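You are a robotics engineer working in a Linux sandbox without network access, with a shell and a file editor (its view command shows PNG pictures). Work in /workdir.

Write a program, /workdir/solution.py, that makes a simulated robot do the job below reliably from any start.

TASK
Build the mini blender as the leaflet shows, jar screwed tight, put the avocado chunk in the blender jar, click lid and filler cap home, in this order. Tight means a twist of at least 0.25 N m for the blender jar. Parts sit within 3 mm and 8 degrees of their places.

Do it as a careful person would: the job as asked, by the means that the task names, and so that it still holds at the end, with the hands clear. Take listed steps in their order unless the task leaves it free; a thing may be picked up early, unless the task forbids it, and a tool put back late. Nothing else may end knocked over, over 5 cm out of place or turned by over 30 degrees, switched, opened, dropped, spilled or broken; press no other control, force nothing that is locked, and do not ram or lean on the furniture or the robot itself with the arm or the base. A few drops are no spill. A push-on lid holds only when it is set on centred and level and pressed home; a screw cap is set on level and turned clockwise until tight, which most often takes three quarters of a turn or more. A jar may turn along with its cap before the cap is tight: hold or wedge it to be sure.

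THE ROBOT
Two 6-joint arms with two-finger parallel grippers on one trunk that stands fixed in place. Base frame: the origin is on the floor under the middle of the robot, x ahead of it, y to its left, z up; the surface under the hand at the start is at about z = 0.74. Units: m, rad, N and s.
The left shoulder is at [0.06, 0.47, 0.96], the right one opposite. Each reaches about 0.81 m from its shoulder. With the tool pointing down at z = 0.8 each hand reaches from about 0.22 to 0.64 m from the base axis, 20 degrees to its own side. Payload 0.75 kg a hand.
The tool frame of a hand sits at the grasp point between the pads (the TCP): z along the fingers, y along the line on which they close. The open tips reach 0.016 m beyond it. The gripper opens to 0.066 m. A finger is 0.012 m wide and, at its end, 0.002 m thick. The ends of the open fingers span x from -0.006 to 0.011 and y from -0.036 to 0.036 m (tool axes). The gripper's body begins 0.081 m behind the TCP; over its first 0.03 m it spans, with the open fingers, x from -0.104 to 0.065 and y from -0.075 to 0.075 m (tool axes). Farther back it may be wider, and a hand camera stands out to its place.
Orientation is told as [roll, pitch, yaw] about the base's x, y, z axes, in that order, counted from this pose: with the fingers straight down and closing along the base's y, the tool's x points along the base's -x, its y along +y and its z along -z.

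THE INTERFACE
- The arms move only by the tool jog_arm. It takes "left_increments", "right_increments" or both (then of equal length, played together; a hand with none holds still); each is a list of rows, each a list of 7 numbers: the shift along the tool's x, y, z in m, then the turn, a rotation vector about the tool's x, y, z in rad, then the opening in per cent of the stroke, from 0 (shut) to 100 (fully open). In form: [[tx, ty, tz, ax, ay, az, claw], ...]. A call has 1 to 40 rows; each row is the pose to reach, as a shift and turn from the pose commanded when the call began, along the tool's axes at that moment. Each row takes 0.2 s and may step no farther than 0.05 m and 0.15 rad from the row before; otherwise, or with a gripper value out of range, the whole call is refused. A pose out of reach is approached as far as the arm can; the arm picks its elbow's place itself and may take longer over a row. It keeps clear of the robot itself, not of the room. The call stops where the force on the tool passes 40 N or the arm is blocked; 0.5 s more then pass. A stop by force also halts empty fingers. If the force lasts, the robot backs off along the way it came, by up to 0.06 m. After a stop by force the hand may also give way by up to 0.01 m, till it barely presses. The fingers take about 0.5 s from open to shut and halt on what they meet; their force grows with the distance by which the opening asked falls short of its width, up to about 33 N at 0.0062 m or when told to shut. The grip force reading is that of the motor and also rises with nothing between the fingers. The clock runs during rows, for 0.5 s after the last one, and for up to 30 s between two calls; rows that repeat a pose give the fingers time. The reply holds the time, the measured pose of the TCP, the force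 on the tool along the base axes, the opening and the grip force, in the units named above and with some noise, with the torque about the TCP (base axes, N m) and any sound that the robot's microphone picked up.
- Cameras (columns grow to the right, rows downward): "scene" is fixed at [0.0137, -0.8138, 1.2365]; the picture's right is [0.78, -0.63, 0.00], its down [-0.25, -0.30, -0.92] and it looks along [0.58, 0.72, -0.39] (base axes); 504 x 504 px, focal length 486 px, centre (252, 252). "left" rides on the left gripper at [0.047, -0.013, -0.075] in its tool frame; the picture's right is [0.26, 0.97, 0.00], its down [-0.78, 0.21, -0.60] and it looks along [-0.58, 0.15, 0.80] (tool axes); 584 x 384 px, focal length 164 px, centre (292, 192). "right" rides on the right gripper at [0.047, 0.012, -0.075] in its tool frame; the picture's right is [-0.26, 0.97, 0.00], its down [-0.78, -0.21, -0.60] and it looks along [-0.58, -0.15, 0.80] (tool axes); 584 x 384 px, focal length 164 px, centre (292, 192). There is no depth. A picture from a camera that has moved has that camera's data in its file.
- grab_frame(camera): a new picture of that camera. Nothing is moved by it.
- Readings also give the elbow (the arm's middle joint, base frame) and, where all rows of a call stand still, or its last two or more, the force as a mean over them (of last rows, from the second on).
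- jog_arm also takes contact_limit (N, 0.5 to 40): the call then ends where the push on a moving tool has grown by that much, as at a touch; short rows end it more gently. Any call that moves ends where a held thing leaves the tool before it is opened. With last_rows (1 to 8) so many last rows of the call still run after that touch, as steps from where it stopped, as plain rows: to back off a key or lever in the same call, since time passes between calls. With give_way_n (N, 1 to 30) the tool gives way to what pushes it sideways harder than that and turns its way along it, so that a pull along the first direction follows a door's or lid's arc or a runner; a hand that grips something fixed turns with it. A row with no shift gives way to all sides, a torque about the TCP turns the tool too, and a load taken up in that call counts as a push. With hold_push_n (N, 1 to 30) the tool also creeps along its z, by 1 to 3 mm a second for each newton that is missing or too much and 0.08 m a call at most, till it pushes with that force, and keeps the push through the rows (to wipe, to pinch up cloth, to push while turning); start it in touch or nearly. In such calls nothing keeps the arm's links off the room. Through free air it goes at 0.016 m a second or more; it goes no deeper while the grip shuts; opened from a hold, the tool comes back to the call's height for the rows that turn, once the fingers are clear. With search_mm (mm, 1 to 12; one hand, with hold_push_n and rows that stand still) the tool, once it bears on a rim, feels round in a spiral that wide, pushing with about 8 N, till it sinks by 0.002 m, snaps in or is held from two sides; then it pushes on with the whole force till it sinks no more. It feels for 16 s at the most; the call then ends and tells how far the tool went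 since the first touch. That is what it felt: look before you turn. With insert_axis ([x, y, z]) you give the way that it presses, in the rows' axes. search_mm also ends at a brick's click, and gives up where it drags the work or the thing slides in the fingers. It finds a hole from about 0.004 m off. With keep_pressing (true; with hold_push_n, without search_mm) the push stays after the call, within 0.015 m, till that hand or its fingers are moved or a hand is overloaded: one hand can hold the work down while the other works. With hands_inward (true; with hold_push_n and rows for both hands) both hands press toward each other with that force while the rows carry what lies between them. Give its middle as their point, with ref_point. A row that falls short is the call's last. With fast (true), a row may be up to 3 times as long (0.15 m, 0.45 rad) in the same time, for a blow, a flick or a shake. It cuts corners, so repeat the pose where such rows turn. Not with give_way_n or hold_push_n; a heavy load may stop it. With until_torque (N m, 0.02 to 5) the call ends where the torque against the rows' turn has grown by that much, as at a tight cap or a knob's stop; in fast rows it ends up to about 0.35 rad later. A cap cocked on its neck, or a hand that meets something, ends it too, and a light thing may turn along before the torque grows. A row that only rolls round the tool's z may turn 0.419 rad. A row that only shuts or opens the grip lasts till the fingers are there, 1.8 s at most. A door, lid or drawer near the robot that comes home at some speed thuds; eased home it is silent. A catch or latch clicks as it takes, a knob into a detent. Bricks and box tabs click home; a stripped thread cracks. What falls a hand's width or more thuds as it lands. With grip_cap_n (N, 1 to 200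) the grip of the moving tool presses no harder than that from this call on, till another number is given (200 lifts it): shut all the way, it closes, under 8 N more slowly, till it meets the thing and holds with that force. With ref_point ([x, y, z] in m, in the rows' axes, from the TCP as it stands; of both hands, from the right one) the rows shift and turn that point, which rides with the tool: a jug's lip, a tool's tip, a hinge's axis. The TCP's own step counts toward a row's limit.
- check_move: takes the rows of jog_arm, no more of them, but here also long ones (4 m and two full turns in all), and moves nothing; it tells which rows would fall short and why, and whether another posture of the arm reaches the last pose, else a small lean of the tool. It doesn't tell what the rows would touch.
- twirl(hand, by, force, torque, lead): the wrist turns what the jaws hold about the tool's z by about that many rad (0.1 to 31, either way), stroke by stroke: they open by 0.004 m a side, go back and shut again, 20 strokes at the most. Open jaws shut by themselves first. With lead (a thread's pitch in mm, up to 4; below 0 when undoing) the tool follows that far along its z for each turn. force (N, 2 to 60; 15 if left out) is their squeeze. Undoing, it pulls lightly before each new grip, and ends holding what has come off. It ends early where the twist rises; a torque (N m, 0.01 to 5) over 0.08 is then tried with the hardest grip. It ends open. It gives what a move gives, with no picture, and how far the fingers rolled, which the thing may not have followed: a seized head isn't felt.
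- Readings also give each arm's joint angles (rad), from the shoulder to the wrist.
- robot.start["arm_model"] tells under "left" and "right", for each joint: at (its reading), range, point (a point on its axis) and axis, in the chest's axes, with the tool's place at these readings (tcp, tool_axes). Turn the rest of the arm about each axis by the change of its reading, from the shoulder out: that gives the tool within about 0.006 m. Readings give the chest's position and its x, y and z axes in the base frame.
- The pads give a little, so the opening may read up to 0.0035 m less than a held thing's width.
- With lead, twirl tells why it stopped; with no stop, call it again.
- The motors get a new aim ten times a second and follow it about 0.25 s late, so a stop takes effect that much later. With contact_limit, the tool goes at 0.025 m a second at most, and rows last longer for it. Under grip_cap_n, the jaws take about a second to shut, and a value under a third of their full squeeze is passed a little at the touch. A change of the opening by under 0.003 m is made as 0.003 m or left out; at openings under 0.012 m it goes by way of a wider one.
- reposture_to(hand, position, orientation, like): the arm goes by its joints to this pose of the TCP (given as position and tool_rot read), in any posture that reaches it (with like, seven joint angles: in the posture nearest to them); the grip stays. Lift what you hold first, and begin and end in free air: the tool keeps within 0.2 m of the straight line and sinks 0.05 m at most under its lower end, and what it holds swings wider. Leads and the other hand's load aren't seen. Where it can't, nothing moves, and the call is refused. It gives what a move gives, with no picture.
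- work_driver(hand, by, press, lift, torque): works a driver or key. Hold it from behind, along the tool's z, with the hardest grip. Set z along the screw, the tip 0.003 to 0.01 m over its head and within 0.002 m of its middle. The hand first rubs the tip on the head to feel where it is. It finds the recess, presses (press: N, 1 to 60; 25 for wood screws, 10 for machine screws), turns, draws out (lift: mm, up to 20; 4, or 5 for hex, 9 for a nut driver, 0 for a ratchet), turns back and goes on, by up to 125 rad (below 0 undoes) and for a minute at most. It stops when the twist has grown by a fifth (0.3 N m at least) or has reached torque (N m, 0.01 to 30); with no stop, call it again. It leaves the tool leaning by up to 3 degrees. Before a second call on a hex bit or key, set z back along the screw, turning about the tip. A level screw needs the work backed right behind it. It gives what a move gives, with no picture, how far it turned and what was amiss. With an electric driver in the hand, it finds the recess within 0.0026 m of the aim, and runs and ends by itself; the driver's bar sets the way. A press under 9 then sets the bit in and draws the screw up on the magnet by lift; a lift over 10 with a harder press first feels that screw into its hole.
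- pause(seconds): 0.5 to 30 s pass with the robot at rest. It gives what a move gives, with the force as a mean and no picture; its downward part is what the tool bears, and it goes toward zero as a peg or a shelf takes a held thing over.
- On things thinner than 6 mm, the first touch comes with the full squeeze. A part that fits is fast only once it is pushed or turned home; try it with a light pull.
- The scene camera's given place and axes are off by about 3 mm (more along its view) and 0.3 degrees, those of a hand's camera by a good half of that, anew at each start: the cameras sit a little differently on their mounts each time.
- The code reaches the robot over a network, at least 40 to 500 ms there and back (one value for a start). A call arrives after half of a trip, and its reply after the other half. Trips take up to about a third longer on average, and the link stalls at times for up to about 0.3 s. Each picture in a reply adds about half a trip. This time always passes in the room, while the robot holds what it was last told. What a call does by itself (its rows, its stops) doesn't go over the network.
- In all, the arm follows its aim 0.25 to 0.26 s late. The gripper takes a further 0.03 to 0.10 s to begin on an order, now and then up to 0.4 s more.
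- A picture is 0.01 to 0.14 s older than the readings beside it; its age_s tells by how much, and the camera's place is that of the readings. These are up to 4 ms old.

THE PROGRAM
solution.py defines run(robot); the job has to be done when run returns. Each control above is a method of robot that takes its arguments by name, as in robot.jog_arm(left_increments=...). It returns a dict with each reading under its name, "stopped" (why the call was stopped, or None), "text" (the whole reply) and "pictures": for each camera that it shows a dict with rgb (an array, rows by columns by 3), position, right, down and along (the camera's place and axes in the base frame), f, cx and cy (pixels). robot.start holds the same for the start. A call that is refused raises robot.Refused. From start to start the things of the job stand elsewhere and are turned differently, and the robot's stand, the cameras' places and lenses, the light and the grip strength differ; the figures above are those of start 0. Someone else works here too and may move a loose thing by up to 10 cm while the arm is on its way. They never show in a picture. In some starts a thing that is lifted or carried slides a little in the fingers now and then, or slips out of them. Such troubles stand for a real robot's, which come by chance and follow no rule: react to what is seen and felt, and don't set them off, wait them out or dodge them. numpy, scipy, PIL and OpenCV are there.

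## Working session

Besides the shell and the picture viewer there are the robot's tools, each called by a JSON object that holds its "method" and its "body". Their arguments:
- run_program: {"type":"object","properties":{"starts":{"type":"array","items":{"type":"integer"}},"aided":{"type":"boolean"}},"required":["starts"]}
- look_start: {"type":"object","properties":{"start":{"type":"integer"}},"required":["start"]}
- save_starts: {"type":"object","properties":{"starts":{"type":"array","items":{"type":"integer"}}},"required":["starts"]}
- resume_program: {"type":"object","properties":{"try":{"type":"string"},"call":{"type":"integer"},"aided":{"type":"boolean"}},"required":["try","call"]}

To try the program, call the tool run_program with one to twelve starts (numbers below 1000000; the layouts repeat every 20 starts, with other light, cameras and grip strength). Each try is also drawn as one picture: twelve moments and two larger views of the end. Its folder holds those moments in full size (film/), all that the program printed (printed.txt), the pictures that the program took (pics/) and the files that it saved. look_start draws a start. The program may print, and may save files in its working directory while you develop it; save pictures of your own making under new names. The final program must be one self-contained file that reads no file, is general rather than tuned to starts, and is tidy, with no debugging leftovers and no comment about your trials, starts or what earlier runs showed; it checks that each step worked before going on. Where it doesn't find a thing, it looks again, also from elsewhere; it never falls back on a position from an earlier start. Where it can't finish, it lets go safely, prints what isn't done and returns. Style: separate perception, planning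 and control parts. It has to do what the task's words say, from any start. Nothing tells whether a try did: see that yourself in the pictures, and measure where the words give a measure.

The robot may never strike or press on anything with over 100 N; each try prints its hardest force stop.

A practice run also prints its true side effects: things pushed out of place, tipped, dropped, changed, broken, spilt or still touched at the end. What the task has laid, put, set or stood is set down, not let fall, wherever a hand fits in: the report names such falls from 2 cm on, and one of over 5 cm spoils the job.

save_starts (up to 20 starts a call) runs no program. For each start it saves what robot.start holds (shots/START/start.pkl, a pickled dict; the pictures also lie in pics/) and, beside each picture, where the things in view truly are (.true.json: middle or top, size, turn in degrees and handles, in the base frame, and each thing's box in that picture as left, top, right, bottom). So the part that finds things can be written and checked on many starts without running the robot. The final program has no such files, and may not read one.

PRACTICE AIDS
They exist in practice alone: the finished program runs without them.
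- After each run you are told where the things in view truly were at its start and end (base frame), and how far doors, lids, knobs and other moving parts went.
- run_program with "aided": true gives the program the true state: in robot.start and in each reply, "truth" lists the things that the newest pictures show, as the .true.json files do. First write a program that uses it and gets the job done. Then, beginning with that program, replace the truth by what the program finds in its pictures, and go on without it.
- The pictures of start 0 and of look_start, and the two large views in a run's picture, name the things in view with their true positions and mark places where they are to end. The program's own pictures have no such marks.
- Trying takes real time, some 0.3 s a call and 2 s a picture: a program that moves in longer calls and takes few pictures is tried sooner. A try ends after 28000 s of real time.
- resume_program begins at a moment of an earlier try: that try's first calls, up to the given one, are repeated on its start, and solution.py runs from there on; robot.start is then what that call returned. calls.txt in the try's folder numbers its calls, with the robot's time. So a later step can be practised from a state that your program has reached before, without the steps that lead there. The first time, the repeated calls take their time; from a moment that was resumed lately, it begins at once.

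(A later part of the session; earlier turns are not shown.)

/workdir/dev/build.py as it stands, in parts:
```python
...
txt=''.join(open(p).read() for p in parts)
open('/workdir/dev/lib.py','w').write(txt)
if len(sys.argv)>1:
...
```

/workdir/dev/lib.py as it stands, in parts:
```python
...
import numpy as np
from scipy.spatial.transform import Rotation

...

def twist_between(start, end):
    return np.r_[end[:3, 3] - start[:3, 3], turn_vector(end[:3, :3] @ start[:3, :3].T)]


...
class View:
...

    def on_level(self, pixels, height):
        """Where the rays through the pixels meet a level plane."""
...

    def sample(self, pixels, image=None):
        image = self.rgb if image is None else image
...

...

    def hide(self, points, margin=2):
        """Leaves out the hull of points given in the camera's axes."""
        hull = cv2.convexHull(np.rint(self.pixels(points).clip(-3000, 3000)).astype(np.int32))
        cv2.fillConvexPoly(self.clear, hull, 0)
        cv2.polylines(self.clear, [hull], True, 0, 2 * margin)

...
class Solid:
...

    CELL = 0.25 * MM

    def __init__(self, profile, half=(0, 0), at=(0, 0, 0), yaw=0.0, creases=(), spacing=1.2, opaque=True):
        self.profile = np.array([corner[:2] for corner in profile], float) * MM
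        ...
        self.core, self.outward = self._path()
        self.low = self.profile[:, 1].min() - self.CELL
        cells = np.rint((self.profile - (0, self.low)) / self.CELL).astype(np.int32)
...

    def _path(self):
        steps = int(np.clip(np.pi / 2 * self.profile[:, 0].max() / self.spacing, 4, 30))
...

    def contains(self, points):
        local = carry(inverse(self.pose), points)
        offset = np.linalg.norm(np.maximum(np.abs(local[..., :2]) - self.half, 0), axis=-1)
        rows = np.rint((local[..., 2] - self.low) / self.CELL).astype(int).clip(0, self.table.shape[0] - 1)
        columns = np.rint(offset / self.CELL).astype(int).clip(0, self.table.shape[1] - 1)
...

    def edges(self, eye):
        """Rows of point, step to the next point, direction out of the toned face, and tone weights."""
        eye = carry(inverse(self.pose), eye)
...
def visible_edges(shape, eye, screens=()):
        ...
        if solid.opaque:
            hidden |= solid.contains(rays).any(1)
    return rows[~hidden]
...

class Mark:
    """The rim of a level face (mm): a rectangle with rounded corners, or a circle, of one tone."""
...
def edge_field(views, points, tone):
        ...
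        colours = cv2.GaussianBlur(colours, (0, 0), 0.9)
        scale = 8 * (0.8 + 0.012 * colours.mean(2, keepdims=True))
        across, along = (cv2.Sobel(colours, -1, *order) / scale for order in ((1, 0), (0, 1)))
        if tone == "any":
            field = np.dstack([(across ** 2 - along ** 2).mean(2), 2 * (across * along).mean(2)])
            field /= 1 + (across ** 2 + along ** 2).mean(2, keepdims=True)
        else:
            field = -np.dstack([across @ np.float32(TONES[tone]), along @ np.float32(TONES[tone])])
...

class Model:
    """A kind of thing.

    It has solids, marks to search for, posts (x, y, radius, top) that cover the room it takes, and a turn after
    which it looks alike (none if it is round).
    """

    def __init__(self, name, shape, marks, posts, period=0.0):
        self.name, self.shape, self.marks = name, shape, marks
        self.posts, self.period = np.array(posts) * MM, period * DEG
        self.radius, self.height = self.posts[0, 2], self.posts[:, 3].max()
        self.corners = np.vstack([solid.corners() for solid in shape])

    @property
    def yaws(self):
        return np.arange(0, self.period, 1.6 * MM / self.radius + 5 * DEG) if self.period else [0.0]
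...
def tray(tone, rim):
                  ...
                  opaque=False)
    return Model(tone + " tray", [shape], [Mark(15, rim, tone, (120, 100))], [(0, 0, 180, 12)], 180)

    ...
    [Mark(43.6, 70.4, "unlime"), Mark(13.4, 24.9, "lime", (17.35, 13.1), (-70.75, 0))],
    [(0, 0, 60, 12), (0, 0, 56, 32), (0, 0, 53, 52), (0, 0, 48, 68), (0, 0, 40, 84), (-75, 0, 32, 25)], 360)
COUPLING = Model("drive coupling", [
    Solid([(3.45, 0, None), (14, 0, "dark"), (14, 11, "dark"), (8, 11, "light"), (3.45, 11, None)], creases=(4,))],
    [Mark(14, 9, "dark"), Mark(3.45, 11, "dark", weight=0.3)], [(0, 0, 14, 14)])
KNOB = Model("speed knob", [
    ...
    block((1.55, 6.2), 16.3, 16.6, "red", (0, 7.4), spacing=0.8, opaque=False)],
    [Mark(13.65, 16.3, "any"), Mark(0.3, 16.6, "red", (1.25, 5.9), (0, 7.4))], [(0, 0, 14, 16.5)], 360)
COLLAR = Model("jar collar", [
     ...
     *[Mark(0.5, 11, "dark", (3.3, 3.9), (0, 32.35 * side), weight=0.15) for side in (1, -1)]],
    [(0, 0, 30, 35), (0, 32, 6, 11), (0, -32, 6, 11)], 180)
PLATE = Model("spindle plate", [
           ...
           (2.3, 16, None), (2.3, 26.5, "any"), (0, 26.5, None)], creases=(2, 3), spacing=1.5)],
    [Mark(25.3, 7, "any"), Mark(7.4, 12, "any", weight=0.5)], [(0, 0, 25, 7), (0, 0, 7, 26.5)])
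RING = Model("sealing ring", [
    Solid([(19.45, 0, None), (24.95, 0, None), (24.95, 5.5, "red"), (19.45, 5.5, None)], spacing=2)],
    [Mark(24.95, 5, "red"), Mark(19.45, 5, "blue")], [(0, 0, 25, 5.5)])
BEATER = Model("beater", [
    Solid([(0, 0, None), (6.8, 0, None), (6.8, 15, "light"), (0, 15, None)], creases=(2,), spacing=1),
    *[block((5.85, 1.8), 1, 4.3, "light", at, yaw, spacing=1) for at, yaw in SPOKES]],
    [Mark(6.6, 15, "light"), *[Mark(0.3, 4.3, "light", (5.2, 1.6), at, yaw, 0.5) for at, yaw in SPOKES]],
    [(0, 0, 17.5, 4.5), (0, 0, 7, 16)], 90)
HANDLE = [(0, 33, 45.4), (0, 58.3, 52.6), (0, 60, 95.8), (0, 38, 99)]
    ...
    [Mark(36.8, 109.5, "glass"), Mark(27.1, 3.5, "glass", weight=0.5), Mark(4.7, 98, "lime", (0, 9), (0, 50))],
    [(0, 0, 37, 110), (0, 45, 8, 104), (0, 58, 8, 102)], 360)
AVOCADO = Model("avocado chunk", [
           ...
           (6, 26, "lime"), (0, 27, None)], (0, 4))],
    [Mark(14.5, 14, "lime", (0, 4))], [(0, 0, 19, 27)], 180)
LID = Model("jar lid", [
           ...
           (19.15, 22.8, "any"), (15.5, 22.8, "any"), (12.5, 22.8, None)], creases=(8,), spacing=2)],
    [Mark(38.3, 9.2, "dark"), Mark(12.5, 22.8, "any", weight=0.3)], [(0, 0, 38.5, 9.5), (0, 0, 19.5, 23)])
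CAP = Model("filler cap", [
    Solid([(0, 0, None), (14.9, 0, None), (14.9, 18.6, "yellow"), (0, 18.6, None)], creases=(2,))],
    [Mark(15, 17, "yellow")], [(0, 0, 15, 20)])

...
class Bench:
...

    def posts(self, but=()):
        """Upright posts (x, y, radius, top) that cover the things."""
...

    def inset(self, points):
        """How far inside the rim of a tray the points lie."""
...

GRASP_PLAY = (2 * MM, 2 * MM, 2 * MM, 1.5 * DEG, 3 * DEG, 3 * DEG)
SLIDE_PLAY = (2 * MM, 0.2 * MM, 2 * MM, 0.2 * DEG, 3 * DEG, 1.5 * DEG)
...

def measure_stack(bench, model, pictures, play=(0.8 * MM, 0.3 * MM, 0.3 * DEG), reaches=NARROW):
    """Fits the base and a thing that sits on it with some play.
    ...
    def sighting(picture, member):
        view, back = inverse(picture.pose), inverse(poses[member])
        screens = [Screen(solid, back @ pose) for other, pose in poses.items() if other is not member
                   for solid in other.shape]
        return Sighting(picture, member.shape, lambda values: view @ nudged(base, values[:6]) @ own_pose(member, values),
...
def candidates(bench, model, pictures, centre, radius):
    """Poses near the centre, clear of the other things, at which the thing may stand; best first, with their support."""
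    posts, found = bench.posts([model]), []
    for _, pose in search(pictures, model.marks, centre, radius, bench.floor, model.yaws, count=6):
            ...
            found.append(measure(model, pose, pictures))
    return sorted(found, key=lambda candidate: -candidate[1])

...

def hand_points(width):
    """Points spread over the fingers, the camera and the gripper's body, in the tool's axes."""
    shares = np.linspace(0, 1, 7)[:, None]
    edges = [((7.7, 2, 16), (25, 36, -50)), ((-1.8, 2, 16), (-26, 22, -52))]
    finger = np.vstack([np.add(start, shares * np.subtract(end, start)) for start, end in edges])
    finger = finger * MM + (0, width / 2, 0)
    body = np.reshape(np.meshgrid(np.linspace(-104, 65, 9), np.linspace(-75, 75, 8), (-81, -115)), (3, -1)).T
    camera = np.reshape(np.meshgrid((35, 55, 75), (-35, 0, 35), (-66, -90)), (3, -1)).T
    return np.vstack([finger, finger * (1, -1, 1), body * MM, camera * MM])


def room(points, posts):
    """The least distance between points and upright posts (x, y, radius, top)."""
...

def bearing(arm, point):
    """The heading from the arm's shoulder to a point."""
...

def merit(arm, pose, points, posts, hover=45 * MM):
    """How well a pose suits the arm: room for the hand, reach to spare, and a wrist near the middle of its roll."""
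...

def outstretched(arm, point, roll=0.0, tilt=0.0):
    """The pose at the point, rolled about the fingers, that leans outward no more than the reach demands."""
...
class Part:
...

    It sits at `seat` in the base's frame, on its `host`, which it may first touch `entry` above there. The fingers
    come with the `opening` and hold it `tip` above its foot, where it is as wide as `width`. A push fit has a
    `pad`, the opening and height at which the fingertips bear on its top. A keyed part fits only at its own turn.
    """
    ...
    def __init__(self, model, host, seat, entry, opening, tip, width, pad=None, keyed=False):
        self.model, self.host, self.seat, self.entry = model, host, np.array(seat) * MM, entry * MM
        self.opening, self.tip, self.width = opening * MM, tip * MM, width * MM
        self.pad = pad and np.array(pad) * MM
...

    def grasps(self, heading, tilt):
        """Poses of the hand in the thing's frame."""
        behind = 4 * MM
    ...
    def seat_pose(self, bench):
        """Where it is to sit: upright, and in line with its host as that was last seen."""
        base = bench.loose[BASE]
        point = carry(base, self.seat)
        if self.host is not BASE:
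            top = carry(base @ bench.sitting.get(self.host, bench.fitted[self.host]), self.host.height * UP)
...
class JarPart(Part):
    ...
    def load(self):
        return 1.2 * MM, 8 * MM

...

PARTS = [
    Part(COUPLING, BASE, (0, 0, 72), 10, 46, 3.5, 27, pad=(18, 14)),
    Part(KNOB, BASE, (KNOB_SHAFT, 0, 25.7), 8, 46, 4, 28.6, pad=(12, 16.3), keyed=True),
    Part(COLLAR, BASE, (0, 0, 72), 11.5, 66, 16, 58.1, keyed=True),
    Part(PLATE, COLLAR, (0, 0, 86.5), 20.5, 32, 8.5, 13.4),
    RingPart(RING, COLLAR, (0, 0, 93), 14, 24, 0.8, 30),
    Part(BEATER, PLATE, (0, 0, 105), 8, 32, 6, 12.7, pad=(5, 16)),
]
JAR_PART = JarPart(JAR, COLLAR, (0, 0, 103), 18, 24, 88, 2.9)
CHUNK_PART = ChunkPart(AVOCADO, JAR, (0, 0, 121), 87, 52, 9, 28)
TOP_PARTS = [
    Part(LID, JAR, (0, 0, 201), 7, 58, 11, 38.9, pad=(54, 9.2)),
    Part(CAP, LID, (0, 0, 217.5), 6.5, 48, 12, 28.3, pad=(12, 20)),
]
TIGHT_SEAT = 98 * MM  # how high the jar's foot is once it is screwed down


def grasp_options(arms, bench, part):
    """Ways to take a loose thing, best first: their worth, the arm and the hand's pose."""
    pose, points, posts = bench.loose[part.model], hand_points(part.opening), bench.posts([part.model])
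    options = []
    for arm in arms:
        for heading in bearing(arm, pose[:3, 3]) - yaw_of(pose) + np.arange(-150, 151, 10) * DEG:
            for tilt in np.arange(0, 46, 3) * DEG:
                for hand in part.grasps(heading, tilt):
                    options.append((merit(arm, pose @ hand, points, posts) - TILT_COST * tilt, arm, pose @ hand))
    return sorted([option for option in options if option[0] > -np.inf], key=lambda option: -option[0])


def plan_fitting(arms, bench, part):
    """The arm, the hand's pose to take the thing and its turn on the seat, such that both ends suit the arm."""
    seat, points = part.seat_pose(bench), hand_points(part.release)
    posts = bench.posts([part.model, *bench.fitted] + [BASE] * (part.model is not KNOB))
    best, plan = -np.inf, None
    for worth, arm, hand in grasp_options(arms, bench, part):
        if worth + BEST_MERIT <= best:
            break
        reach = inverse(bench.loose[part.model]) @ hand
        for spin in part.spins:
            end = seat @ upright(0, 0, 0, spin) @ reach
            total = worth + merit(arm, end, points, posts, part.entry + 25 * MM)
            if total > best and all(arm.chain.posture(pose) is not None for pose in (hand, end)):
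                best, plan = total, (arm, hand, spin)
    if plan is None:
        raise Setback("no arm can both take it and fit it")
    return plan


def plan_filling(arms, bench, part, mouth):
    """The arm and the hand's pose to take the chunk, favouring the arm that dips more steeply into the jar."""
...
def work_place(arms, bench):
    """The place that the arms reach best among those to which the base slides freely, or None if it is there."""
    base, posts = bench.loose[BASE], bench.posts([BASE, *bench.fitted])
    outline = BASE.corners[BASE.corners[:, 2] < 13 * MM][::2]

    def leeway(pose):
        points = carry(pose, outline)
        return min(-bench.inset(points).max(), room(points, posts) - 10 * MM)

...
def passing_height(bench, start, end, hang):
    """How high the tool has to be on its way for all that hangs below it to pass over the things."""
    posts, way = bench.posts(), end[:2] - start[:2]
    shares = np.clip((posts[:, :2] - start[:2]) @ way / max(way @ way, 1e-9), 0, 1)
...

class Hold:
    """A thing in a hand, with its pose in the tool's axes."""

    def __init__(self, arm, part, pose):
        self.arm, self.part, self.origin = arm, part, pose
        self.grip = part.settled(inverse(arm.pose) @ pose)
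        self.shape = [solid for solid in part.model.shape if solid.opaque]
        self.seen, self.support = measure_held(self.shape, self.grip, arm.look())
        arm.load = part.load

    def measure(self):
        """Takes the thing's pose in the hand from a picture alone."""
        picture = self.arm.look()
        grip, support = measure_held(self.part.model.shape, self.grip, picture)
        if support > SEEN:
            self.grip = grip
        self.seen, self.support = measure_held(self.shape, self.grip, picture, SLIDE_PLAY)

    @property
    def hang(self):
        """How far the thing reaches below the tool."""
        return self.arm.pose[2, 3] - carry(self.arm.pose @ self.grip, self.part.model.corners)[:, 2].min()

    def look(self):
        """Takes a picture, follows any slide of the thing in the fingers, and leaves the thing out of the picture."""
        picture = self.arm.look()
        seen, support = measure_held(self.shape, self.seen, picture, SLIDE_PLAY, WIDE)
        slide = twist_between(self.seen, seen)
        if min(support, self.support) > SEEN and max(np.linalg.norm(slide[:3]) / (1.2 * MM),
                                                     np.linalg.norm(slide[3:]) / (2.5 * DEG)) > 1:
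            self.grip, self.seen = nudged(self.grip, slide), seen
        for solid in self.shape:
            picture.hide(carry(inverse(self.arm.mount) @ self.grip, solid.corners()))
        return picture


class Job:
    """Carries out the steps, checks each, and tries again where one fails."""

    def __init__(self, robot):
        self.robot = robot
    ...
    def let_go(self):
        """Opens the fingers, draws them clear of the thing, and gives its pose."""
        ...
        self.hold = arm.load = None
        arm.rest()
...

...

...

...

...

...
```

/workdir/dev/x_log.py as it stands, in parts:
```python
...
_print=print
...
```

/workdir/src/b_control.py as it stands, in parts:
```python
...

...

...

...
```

```bash
cd /workdir && cp -r src /tmp/src_old && cat > dev/ed.py <<'E'
def sub(p,a,b):
    p='/workdir/'+p; s=open(p).read(); assert s.count(a)==1,(p,a[:60],s.count(a)); open(p,'w').write(s.replace(a,b))
def between(p,a,b,new):
    """replace from the start of a up to the start of b (or the end)"""
    p='/workdir/'+p; s=open(p).read(); assert s.count(a)==1,(p,a,s.count(a)); i=s.index(a); j=len(s) if b is None else s.index(b,i+len(a)); open(p,'w').write(s[:i]+new+s[j:])
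E
python3 - <<'E'
import sys; sys.path.insert(0,'/workdir/dev')
from ed import *
sub('src/a_geometry.py','from scipy.spatial.transform import Rotation','from scipy.spatial import cKDTree\nfrom scipy.spatial.transform import Rotation')
sub('src/a_geometry.py','''def twist_between(''','''def swung(point, vector):
    """The motion that turns about a point."""
    return frame(point, turn(vector)) @ frame(-point)


def twist_between(''')
between('src/b_control.py','    @property\n    def twist',None,'''    @property
    def clockwise(self):
        """The sign with which the last joint turns the hand clockwise, seen from above."""
        return -np.sign(self.chain.jacobian(self.joints)[5, 5])

    @property
    def twist(self):
        """The clockwise twist that the hand exerts, by the torque reading and by how far the wrist trails."""
        return (self.torque[2] + JOINT_STIFFNESS[5] * self.clockwise * (self.aim[5] - self.joints[5]) - 0.1) / 2
''')
# ---- vision
between('src/c_vision.py','        self.low = self.profile','    def _path','''        self.low = self.profile[:, 1].min() - self.MARGIN
        cells = np.rint((self.profile - (0, self.low)) / self.CELL).astype(np.int32)
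        inside = cv2.fillPoly(np.zeros(cells.max(0)[::-1] + int(self.MARGIN / self.CELL), np.uint8), [cells], 1)
        self.depths = self.CELL * (cv2.distanceTransform(1 - inside, cv2.DIST_L2, 5)
                                   - cv2.distanceTransform(inside, cv2.DIST_L2, 5))

''')
sub('src/c_vision.py','    CELL = 0.25 * MM\n','    CELL = 0.25 * MM\n    MARGIN = 12 * MM\n')
between('src/c_vision.py','    def contains(self, points):\n        local = carry(inverse(self.pose), points)','    def edges(self, eye):\n        """Rows','''    def distance(self, points):
        """How far outside the solid the points are, up to the margin."""
        local = carry(inverse(self.pose), points)
        offset = np.linalg.norm(np.maximum(np.abs(local[..., :2]) - self.half, 0), axis=-1)
        rows = np.rint((local[..., 2] - self.low) / self.CELL).astype(int).clip(0, self.depths.shape[0] - 1)
        columns = np.rint(offset / self.CELL).astype(int).clip(0, self.depths.shape[1] - 1)
        return self.depths[rows, columns]

''')
sub('src/c_vision.py','''    def contains(self, points):
        nearest = self.start + np.clip((points - self.start) @ self.along, 0, self.length)[..., None] * self.along
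        return np.linalg.norm(points - nearest, axis=-1) < self.radius - 0.4 * MM
''','''    def distance(self, points):
        nearest = self.start + np.clip((points - self.start) @ self.along, 0, self.length)[..., None] * self.along
        return np.linalg.norm(points - nearest, axis=-1) - self.radius
''')
sub('src/c_vision.py','''    def contains(self, points):
        return self.solid.contains(carry(self.back, points))''','''    def distance(self, points):
        return self.solid.distance(carry(self.back, points))''')
sub('src/c_vision.py',"hidden |= solid.contains(rays).any(1)","hidden |= solid.distance(rays).min(1) < -0.6 * MM")
sub('src/c_vision.py','''class Mark:''','''def gradients(colours, floor):
    """The slopes of the colours along the columns and the rows, as shares of what counts as a faint edge."""
    scale = 8 * (0.8 + 0.012 * floor)[..., None]
    return [cv2.Sobel(colours, -1, *order) / scale for order in ((1, 0), (0, 1))]


def line_field(across, along):
    """The doubled direction of the edges, whichever side is brighter; its length nears 1 on clear ones."""
    field = np.dstack([(across ** 2 - along ** 2).mean(2), 2 * (across * along).mean(2)])
    return field / (1 + (across ** 2 + along ** 2).mean(2, keepdims=True))


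class Imprint:
    """The edges that a held shape shows in a picture, as points in the tool's axes."""

    def __init__(self, picture, shape, grip):
        pose = inverse(picture.arm.mount) @ grip
        mask = np.zeros_like(picture.clear)
        for solid in shape:
            cv2.fillConvexPoly(mask, picture.hull(carry(pose, solid.corners())), 1)
        field = self._field(picture) * cv2.dilate(mask, np.ones((5, 5), np.uint8))[..., None]
        at = np.argwhere(np.linalg.norm(field, axis=2) > 0.3)
        at = at[::len(at) // 1500 + 1]
        outline = carry(pose, visible_edges(shape, inverse(pose)[:3, 3]))
        depths = outline[cKDTree(picture.pixels(outline)).query(at[:, ::-1])[1], 2:]
        self.points = carry(picture.arm.mount, picture.rays(at[:, ::-1]) * depths)
        self.field = field[at[:, 0], at[:, 1]]

    @staticmethod
    def _field(picture):
        colours = cv2.GaussianBlur(picture.rgb, (0, 0), 0.6)
        return line_field(*gradients(colours, cv2.GaussianBlur(colours.mean(2), (0, 0), 2))) * picture.clear[..., None]

    def likeness(self, picture, motions):
        """How well a later picture agrees with each of the motions in the tool's axes."""
        view = inverse(picture.arm.mount)
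        pixels = np.array([picture.pixels(carry(view @ motion, self.points)) for motion in motions])
        return np.einsum("ijk,jk->i", picture.sample(pixels, self._field(picture)), self.field) / np.sum(self.field ** 2)


class Mark:''')
sub('src/c_vision.py',"outline = carry(pose, visible_edges(shape, inverse(pose)[:3, 3]))","outline = carry(pose, visible_edges(shape, inverse(pose)[:3, 3])[:, :3])")
sub('src/c_vision.py','''        scale = 8 * (0.8 + 0.012 * colours.mean(2, keepdims=True))
        across, along = (cv2.Sobel(colours, -1, *order) / scale for order in ((1, 0), (0, 1)))
        if tone == "any":
            field = np.dstack([(across ** 2 - along ** 2).mean(2), 2 * (across * along).mean(2)])
            field /= 1 + (across ** 2 + along ** 2).mean(2, keepdims=True)
''','''        across, along = gradients(colours, colours.mean(2))
        if tone == "any":
            field = line_field(across, along)
''')
between('src/c_vision.py','    def on_level(','    def sample(','''    def rays(self, pixels):
        """The points at unit depth, in the camera's axes, that show at the pixels."""
        return np.c_[(pixels - self.centre) / self.focal, np.ones(len(pixels))]

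''')
between('src/c_vision.py','    def hide(self, points','        cv2.fillConvexPoly(self.clear','''    def hull(self, points):
        """The hull, in pixels, of points given in the camera's axes."""
        return cv2.convexHull(np.rint(self.pixels(points).clip(-3000, 3000)).astype(np.int32))

    def hide(self, points, margin=2):
        """Leaves out the hull of points given in the camera's axes."""
        hull = self.hull(points)
''')
# ---- models
between('src/d_models.py','class Model:','    @property\n    def yaws','''class Model:
    """A kind of thing.

    It has a shape to see, marks to search for, a size (radius and height), and a turn after which it looks alike
    (none if it is round). Its body is what a hand may meet: what is opaque of its shape, and any unseen solids.
    """

    def __init__(self, name, shape, marks, size, period=0.0, unseen=()):
        self.name, self.shape, self.marks, self.period = name, shape, marks, period * DEG
        self.radius, self.height = np.array(size) * MM
        self.opaque = [solid for solid in shape if solid.opaque]
        self.body = [*self.opaque, *unseen]
        self.corners = np.vstack([solid.corners() for solid in self.body])

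''')
sub('src/d_models.py','''    return Model(tone + " tray", [shape], [Mark(15, rim, tone, (120, 100))], [(0, 0, 180, 12)], 180)''','''    wall = Solid([(11, 0, None), (15, 0, None), (15, rim, None), (11, rim, None)], (120, 100), spacing=8)
    return Model(tone + " tray", [shape], [Mark(15, rim, tone, (120, 100))], (180, rim), 180, [wall])''')
for a,b in (("[(0, 0, 60, 12), (0, 0, 56, 32), (0, 0, 53, 52), (0, 0, 48, 68), (0, 0, 40, 84), (-75, 0, 32, 25)]","(60, 84)"),("[(0, 0, 14, 14)]","(14, 14)"),("[(0, 0, 14, 16.5)]","(14, 16.5)"),
  ("[(0, 0, 30, 35), (0, 32, 6, 11), (0, -32, 6, 11)]","(30, 35)"),("[(0, 0, 25, 7), (0, 0, 7, 26.5)]","(25, 26.5)"),("[(0, 0, 25, 5.5)]","(25, 5.5)"),("[(0, 0, 17.5, 4.5), (0, 0, 7, 16)]","(17.5, 16)"),
  ("[(0, 0, 37, 110), (0, 45, 8, 104), (0, 58, 8, 102)], 360","(37, 110), 360, [Solid([(22, 0, None), (27, 0, None), (36.8, 110, None), (33.3, 110, None)], spacing=4)]"),("[(0, 0, 19, 27)]","(19, 27)"),("[(0, 0, 38.5, 9.5), (0, 0, 19.5, 23)]","(38.5, 23)"),("[(0, 0, 15, 20)]","(15, 20)")):
    sub('src/d_models.py',a,b)
sub('src/d_models.py','''Solid([(0, 0, None), (6.8, 0, None), (6.8, 15, "light"), (0, 15, None)], creases=(2,), spacing=1),''','''Solid([(0, 0, None), (6.8, 0, "any"), (6.8, 12, "any"), (4.9, 16, "any"), (0, 16, None)], creases=(2, 3),
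          spacing=1),''')
# ---- scene
between('src/e_scene.py','    def posts(','    def inset(','''    def placed(self, but=()):
        """The things and the trays with their poses."""
        return [(model, pose) for model, pose in [*self.things().items(), *zip(TRAYS, self.trays)] if model not in but]

    def room(self, points, but=()):
        """How far each of the points is from the things, up to the margin of a solid."""
        gaps = np.full(points.shape[:-1], Solid.MARGIN)
        for model, pose in self.placed(but):
            corners = carry(pose, model.corners)
            near = np.all((points > corners.min(0) - Solid.MARGIN) & (points < corners.max(0) + Solid.MARGIN), axis=-1)
            local = carry(inverse(pose), points[near])
            gaps[near] = np.min([gaps[near], *[solid.distance(local) for solid in model.body]], axis=0)
        return gaps

''')
between('src/e_scene.py','GRASP_PLAY =','def measure_stack','''def measure_pinched(model, grip, pinch, picture):
    """The pose, in the tool's axes, of a thing that may have swung about a pinch, and the share of it that shows."""
    def pose(values):
        return swung(pinch, values[3:]) @ grip @ frame(values[:3])

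    view = inverse(picture.arm.mount)
    sighting = Sighting(picture, model.shape, lambda values: view @ pose(values), jitter=(0.1 * MM, 0.02 * DEG))
    fit = Fit([sighting], (MM, MM, 0.3 * MM, 2 * DEG, 2 * DEG, 2 * DEG))
    return pose(fit.values), fit.support()


def measure_slide(imprint, picture, pinch, slide, swing_cost):
    """How far a held thing has sunk in the fingers and swung about their pinch, near what was last believed."""
    down = unit(-picture.tool[2, :3] * (1, 0, 1))
    steps = np.array([(sink, swing) for sink in np.arange(-6, 9.1, 0.5) for swing in range(-12, 13)])
    slides = slide + steps * (MM, DEG)
    motions = [frame(sink * down) @ swung(pinch, (0, swing, 0)) for sink, swing in slides]
    best = np.argmax(imprint.likeness(picture, motions) - np.abs(steps) @ (0.008, swing_cost))
    return slides[best], motions[best]


''')
sub('src/e_scene.py','''for other, pose in poses.items() if other is not member
                   for solid in other.shape]''','''for other, pose in poses.items() if other is not member
                   for solid in other.opaque]''')
between('src/e_scene.py','    posts, found = bench.posts([model]), []','    return sorted(found','''    others, found = {other: pose for other, pose in bench.things().items() if other is not model}, []
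    for _, pose in search(pictures, model.marks, centre, radius, bench.floor, model.yaws, count=6):
        if all(np.linalg.norm(place[:2, 3] - pose[:2, 3]) > other.radius + 0.5 * model.radius
               for other, place in others.items()):
            found.append(measure(model, pose, pictures))
''')
# ---- plan
between('src/f_plan.py','def hand_points','def bearing','''def hand_points(width):
    """Points spread over the fingers, the camera and the gripper's body, in the tool's axes."""
    shares = np.linspace(0, 1, 12)[:, None] ** 1.5
    edges = [((7.7, 2, 16), (25, 36, -50)), ((-1.8, 2, 16), (-26, 22, -52)), ((3, 2, 16), (0, 29, -51))]
    finger = np.vstack([np.add(start, shares * np.subtract(end, start)) for start, end in edges])
    finger = finger * MM + (0, width / 2, 0)
    body = np.reshape(np.meshgrid(np.linspace(-104, 65, 12), np.linspace(-75, 75, 11), -81), (3, -1)).T
    camera = np.reshape(np.meshgrid((35, 55, 75), np.linspace(-35, 35, 5), (-66, -90)), (3, -1)).T
    return np.vstack([finger, finger * (1, -1, 1), body * MM, camera * MM])


''')
between('src/f_plan.py','def merit(','def outstretched','''def merits(arm, poses, width, bench, but, hover=45 * MM):
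    """How well poses suit the arm: room for the hand, reach to spare, and a wrist near the middle of its roll."""
    spare = LONGEST_STRETCH - np.array([max(arm.chain.stretch(pose), arm.chain.stretch(raised(pose, hover)))
                                        for pose in poses])
    roll = np.abs([wrap(yaw_of(pose @ frame(axes=FINGERS_DOWN)) - bearing(arm, pose[:3, 3])) for pose in poses])
    local = hand_points(width)
    points = np.array([carry(pose, local) for pose in poses])
    gap = bench.room(points, but).min(1)
    fit = (spare > 4 * MM) & (roll < 155 * DEG) & (gap > 0) & (points[..., 0].min(1) > RAIL_X)
    fit &= points[:, local[:, 2] < -0.06, 2].min(1) > TRAY_Z + 6 * MM
    return np.where(fit, 4 * np.minimum(gap / (8 * MM), 1) + np.minimum(spare / (15 * MM), 1) - 0.3 * roll, -np.inf)


''')
sub('src/f_plan.py','''        point = carry(base, self.seat)
''','''        point = np.r_[carry(base, self.seat)[:2], TABLE_Z + self.seat[2]]
''')
sub('src/f_plan.py','''    It sits at `seat` in the base's frame, on its `host`, which it may first touch `entry` above there. The fingers
    come with the `opening` and hold it `tip` above its foot, where it is as wide as `width`. A push fit has a
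    `pad`, the opening and height at which the fingertips bear on its top. A keyed part fits only at its own turn.''','''    It sits at `seat` in the base's frame, on its `host`. Of its `entry`, the first height above the seat is where it
    may first touch, and below the second it has gone in. The fingers come with the `opening` and hold it `tip` above
    its foot, where it is as wide as `width`. A push fit has a `pad`, the opening and height at which the fingertips
    bear on its top. A keyed part fits only at its own turn.''')
sub('src/f_plan.py','''        self.model, self.host, self.seat, self.entry = model, host, np.array(seat) * MM, entry * MM
''','''        self.model, self.host, self.seat = model, host, np.array(seat) * MM
        self.entry, self.entered = np.array(entry) * MM
''')
sub('src/f_plan.py','''    def grasps(self, heading, tilt):
        """Poses''','''    @property
    def pinch(self):
        """The middle of what the pads hold, in the tool's axes."""
        return TIP - min((self.model.height - self.tip) / 2, 11 * MM) * UP

    def grasps(self, heading, tilt):
        """Poses''')
sub('src/f_plan.py',"return 1.2 * MM, 8 * MM","return 0.4 * MM, 8 * MM")
between('src/f_plan.py','PARTS = [\n    Part(COUPLING','TIGHT_SEAT','''PARTS = [
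    Part(COUPLING, BASE, (0, 0, 72), (11, 9), 46, 3.5, 27, pad=(18, 14)),
    Part(KNOB, BASE, (KNOB_SHAFT, 0, 25.7), (9, 5), 46, 3, 28.6, pad=(12, 16.3), keyed=True),
    Part(COLLAR, BASE, (0, 0, 72), (12, 4), 66, 16, 58.1, keyed=True),
    Part(PLATE, COLLAR, (0, 0, 86.5), (21, 3), 32, 8.5, 13.4),
    RingPart(RING, COLLAR, (0, 0, 93), (14, 4), 24, 0.8, 30),
    Part(BEATER, PLATE, (0, 0, 105), (10, 9), 32, 5.5, 12.7, pad=(5, 16)),
]
JAR_PART = JarPart(JAR, COLLAR, (0, 0, 103), (18, 2.3), 24, 88, 2.9)
CHUNK_PART = ChunkPart(AVOCADO, JAR, (0, 0, 121), (87, 0), 52, 9, 28)
TOP_PARTS = [
    Part(LID, JAR, (0, 0, 201), (8, 4.5), 58, 11, 38.9, pad=(54, 9.2)),
    Part(CAP, LID, (0, 0, 217.5), (7.5, 4.5), 48, 10, 28.3, pad=(12, 20)),
]
''')
between('src/f_plan.py','def grasp_options','def plan_filling','''def grasp_options(arms, bench, part):
    """Ways to take a loose thing, best first: their worth, the arm and the hand's pose."""
    pose, options = bench.loose[part.model], []
    for arm in arms:
        ahead = bearing(arm, pose[:3, 3]) - yaw_of(pose)
        tilts, hands = zip(*[(tilt, pose @ hand) for heading in ahead + np.arange(-150, 151, 10) * DEG
                             for tilt in np.arange(0, 46, 3) * DEG for hand in part.grasps(heading, tilt)])
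        worths = merits(arm, hands, part.opening, bench, [part.model]) - TILT_COST * np.array(tilts)
        options += [(worth, arm, hand) for worth, hand in zip(worths, hands) if worth > -np.inf]
    return sorted(options, key=lambda option: -option[0])


def plan_fitting(arms, bench, part):
    """The arm, the hand's pose to take the thing and its turn on the seat, such that both ends suit the arm."""
    seat = part.seat_pose(bench)
    but = [part.model, *bench.fitted] + [BASE] * (part.model is not KNOB)
    best, plan = -np.inf, None
    for worth, arm, hand in grasp_options(arms, bench, part):
        if worth + BEST_MERIT <= best:
            break
        ends = [seat @ upright(0, 0, 0, spin) @ inverse(bench.loose[part.model]) @ hand for spin in part.spins]
        totals = worth + merits(arm, ends, part.release, bench, but, part.entry + 25 * MM)
        k = totals.argmax()
        if totals[k] > best and all(arm.chain.posture(pose) is not None for pose in (hand, ends[k])):
            best, plan = totals[k], (arm, hand, part.spins[k])
    if plan is None:
        raise Setback("no arm can both take it and fit it")
    return plan


''')
sub('src/f_plan.py',"    base, posts = bench.loose[BASE], bench.posts([BASE, *bench.fitted])\n","    base = bench.loose[BASE]\n")
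sub('src/f_plan.py',"return min(-bench.inset(points).max(), room(points, posts) - 10 * MM)","return min(-bench.inset(points).max(), bench.room(points, [BASE, *bench.fitted, *TRAYS]).min() - MM)")
between('src/f_plan.py','    posts, way = bench.posts()',None,'''    corners = np.vstack([UP * TABLE_Z] + [carry(pose, model.corners) for model, pose in bench.things().items()])
    way = end[:2] - start[:2]
    shares = np.clip((corners[:, :2] - start[:2]) @ way / max(way @ way, 1e-9), 0, 1)
    aside = np.linalg.norm(corners[:, :2] - start[:2] - np.outer(shares, way), axis=1)
    return corners[aside < 0.13, 2].max(initial=TABLE_Z + 45 * MM) + hang + 20 * MM
''')
# ---- job
between('src/g_job.py','class Hold:','class Job:','''class Hold:
    """A thing in a hand, with its pose in the tool's axes."""

    def __init__(self, arm, part, pose):
        self.arm, self.part, self.origin = arm, part, pose
        self.grip = part.settled(inverse(arm.pose) @ pose)
        self.memorise(arm.look())
        arm.load = part.load

    @property
    def pose(self):
        return self.arm.pose @ self.grip

    @property
    def hang(self):
        """How far the thing reaches below the tool."""
        return self.arm.pose[2, 3] - carry(self.pose, self.part.model.corners)[:, 2].min()

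    def memorise(self, picture):
        self.imprint, self.first, self.slide = Imprint(picture, self.part.model.opaque, self.grip), self.grip, np.zeros(2)

    def measure(self):
        """Takes the thing's pose in the hand from its outline; it has to hang before a plain background."""
        picture = self.arm.look()
        grip, support = measure_pinched(self.part.model, self.grip, self.part.pinch, picture)
        if support > SEEN:
            self.grip = grip
        self.memorise(picture)

    def look(self, touched=False):
        """Takes a picture, follows any slide of the thing in the fingers, and leaves the thing out of the picture."""
        picture = self.arm.look()
        self.slide, motion = measure_slide(self.imprint, picture, self.part.pinch, self.slide,
                                           0.004 if touched else 0.01)
        self.grip = motion @ self.first
        for solid in self.part.model.opaque:
            picture.hide(carry(inverse(self.arm.mount) @ self.grip, solid.corners()))
        return picture


''')
between('src/g_job.py','    def insert(self, spin):','    def press_until_click','''    def insert(self, spin):
        """Carries the held part to its seat and lowers it in; where it is blocked, tries a little to the side."""
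        hold = self.hold
        arm, part = hold.arm, hold.part

        def target(gap=0.0, shift=(0, 0)):
            seat = frame((*shift, gap)) @ part.seat_pose(self.bench)
            return seat @ upright(0, 0, 0, spin) @ inverse(hold.grip)

        def lookout():
            pose = target(part.entry + 25 * MM)
            if part.model is LID:
                side = pose[:3, 1] * np.sign(pose[:3, 1] @ (arm.chain.shoulder - pose[:3, 3]))
                pose = frame(0.07 * side * (1, 1, 0)) @ pose
            return arm.aloft(pose, 0.0)

        self.go(arm, lookout())
        if not self.watch(part.host, hold.look()):
            self.find(BASE)
            self.go(arm, lookout())
            if not self.watch(part.host, hold.look()):
                raise Setback("its seat does not show")
        gap = part.entry + 4 * MM
        for count, shift in enumerate(np.array([(0, 0), (0, 0), (1.5, 0), (-1.5, 0), (0, 1.5), (0, -1.5)]) * MM):
            if part.model is JAR and np.any(np.abs(hold.slide) > (2 * MM, 1.5 * DEG)):
                self.go(arm, arm.aloft(raised(hold.origin @ inverse(hold.grip), 0.03), 0.0))
                hold.measure()
                self.go(arm, lookout())
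            arm.move(target(gap + 4 * MM, shift), 8 * MM)
            picture = hold.look(count > 0)
            if part.model is not LID:
                self.watch(part.host, picture)
            arm.settle(target(gap, shift))
            arm.lower(target(0.0, shift))
            if self.has_entered():
                return
        raise Setback("it does not go in")

    def has_entered(self):
        """Tells whether the held part, borne by something, is in its seat; a push fit is pushed on first."""
        hold = self.hold
        arm, part, clicks = hold.arm, hold.part, hold.arm.clicks
        seat = part.seat_pose(self.bench)
        hold.look(touched=True)
        height = hold.pose[2, 3] - seat[2, 3]
        if height < -8 * MM:
            raise Setback("its seat is not there")
        if part.pad is None or height > part.entered:
            return height < part.entered
        self.press_until_click(arm, clicks, (10, 15, 20, 25))
        arm.press(5)
        if arm.clicks > clicks:
            return True
        hold.look(touched=True)
        return np.linalg.norm(hold.pose[:2, 3] - seat[:2, 3]) < 4 * MM and lean_of(hold.pose) < 10 * DEG

''')
sub('src/g_job.py','''        if part.pad is not None:
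            arm.load = None
            self.press_until_click(arm, clicks, (10, 15, 20, 25))
        pose = self.let_go()''','''        pose = self.let_go()''')
sub('src/g_job.py',"self.hold.arm.pose @ self.hold.grip\n","self.hold.pose\n")
sub('src/g_job.py',"step = 0.04 if twist > 0.18 else 0.15 if turned + roll > 1.5 else 0.45","step = 0.03 if twist > 0.15 else 0.1 if turned + roll > 4.4 else 0.3")
sub('src/g_job.py',"force = min(force + (twist > 0.18), 22)","force = min(force + (twist > 0.15), 22)")
sub('src/g_job.py',"angle = start - arm.joints[5]","angle = arm.clockwise * (arm.joints[5] - start)")
# ---- dev
between('dev/x_log.py','def _h(','wrapf(G,\'measure_stack\'','''def _h(r,h,*a,**k):
    if abs(h.slide[0])>1.1*MM or abs(h.slide[1])>1.1*DEG: note('slide #%d'%r.index,h.slide/(MM,DEG),'w%.1f'%(1000*r.width),terr(h.part.model,h.pose))
wrapf(Hold,'look',_h)
wrapf(G,'measure_pinched',lambda r,m,grip,pinch,p: note('pinched #%d %.2f'%(p.index,r[1]),twist_between(grip,r[0])/np.repeat((MM,DEG),3),terr(m,p.tool@r[0])))
wrapf(Job,'has_entered',lambda r,j: note('entered',r,1000*(j.hold.pose[:3,3]-j.hold.part.seat_pose(j.bench)[:3,3]),terr(j.hold.part.model,j.hold.pose)))
''')
sub('dev/x_log.py',"1000*room(carry(r[1],hand_points(part.opening)),b.posts([part.model]))","1000*b.room(carry(r[1],hand_points(part.opening)),[part.model]).min()")
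sub('dev/x_log.py',"shift=b.trays[0][:2,3]-TRUTH['blue drying tray']['centre'][:2];","shift=SHIFT.setdefault(0,b.trays[0][:2,3]-TRUTH['blue drying tray']['centre'][:2]);")
sub('dev/x_log.py',"LINES=[]","LINES=[]; SHIFT={}")
sub('dev/x_log.py',"wrapf(Arm,'lower',lambda r,a,T: note('lower',1000*twist_between(T,a.pose)[:3],'F%.0f w%.1f'%(a.force[2],1000*a.width)))","wrapf(Arm,'lower',lambda r,a,T: JOB[0].hold or note('lower',1000*twist_between(T,a.pose)[:3],'F%.0f w%.1f'%(a.force[2],1000*a.width)))")
E
python3 dev/build.py dev/x_log.py dev/x_aid.py; cat /tmp/t.py; python3 -m pyflakes dev/lib.py 2>&1 | head
```

```text
import sys; sys.path.insert(0,'/workdir/dev')
from lib import *; import pickle,json,glob,time
np.set_printoptions(precision=0,suppress=True)
NAMES={'drive coupling':COUPLING,'speed knob':KNOB,'jar collar':COLLAR,'spindle plate':PLATE,'sealing ring':RING,'blunt beater':BEATER,'jar lid':LID,'filler cap':CAP,'mini blender base':BASE,'blender jar':JAR,'avocado chunk':AVOCADO}
class R: pass
for s in map(int,sys.argv[1:]):
    r=R(); r.start=pickle.load(open(f'/workdir/shots/{s}/start.pkl','rb')); arms=[Arm(r,h) for h in('left','right')]; d={}
    for f in glob.glob(f'/workdir/shots/{s}/pics/*.true.json'):
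        T=json.load(open(f)); T=T if isinstance(T,list) else T.get('things',T); d.update({t['name']:t for t in T if 'centre' in t})
    b=Bench([upright(*d[n]['centre'][:2],TABLE_Z,(d[n]['yaw']+90)*DEG) for n in('blue drying tray','pink drying tray')])
    for n,m in NAMES.items():
        if n in d: t=d[n]; b.loose[m]=upright(*t['centre'][:2],b.floor(np.array(t['centre'])),(t['yaw']+90)*DEG)@frame((0.021*(m is BASE),-0.016*(m is JAR),0))
    t0=time.time(); P=work_place(arms,b); a,t=plan_drag(arms,b,P); out=['%d %s>%s %s%d'%(s,1000*b.loose[BASE][:2,3],1000*P[:2,3],a.side[0],t/DEG)]; b.loose[BASE]=P; out.append(str(work_place(arms,b) is None)[0])
    for part in PARTS+[JAR_PART,CHUNK_PART]+TOP_PARTS:
        m=part.model; mouth=carry(P,0.208*UP)
        try:
            pl=plan_filling(arms,b,part,mouth) if m is AVOCADO else plan_fitting(arms,b,part)
            out.append('%s:%s%.0f/%.0f'%(m.name.split()[-1][:3],pl[0].side[0],(np.pi-lean_of(pl[1]))/DEG,min(99,1000*room(carry(pl[1],hand_points(part.opening)),b.posts([m])))))
        except Exception as e: out.append(m.name+' FAIL '+repr(e))
        b.loose.pop(m,None)
        if m is not AVOCADO: b.fitted[m]=frame(part.seat)
    print(*out,'w',[round(mouth_tilt(a,mouth+0.005*UP)/DEG) for a in arms],'%.0fs'%(time.time()-t0))
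python3.13: No module named pyflakes
```

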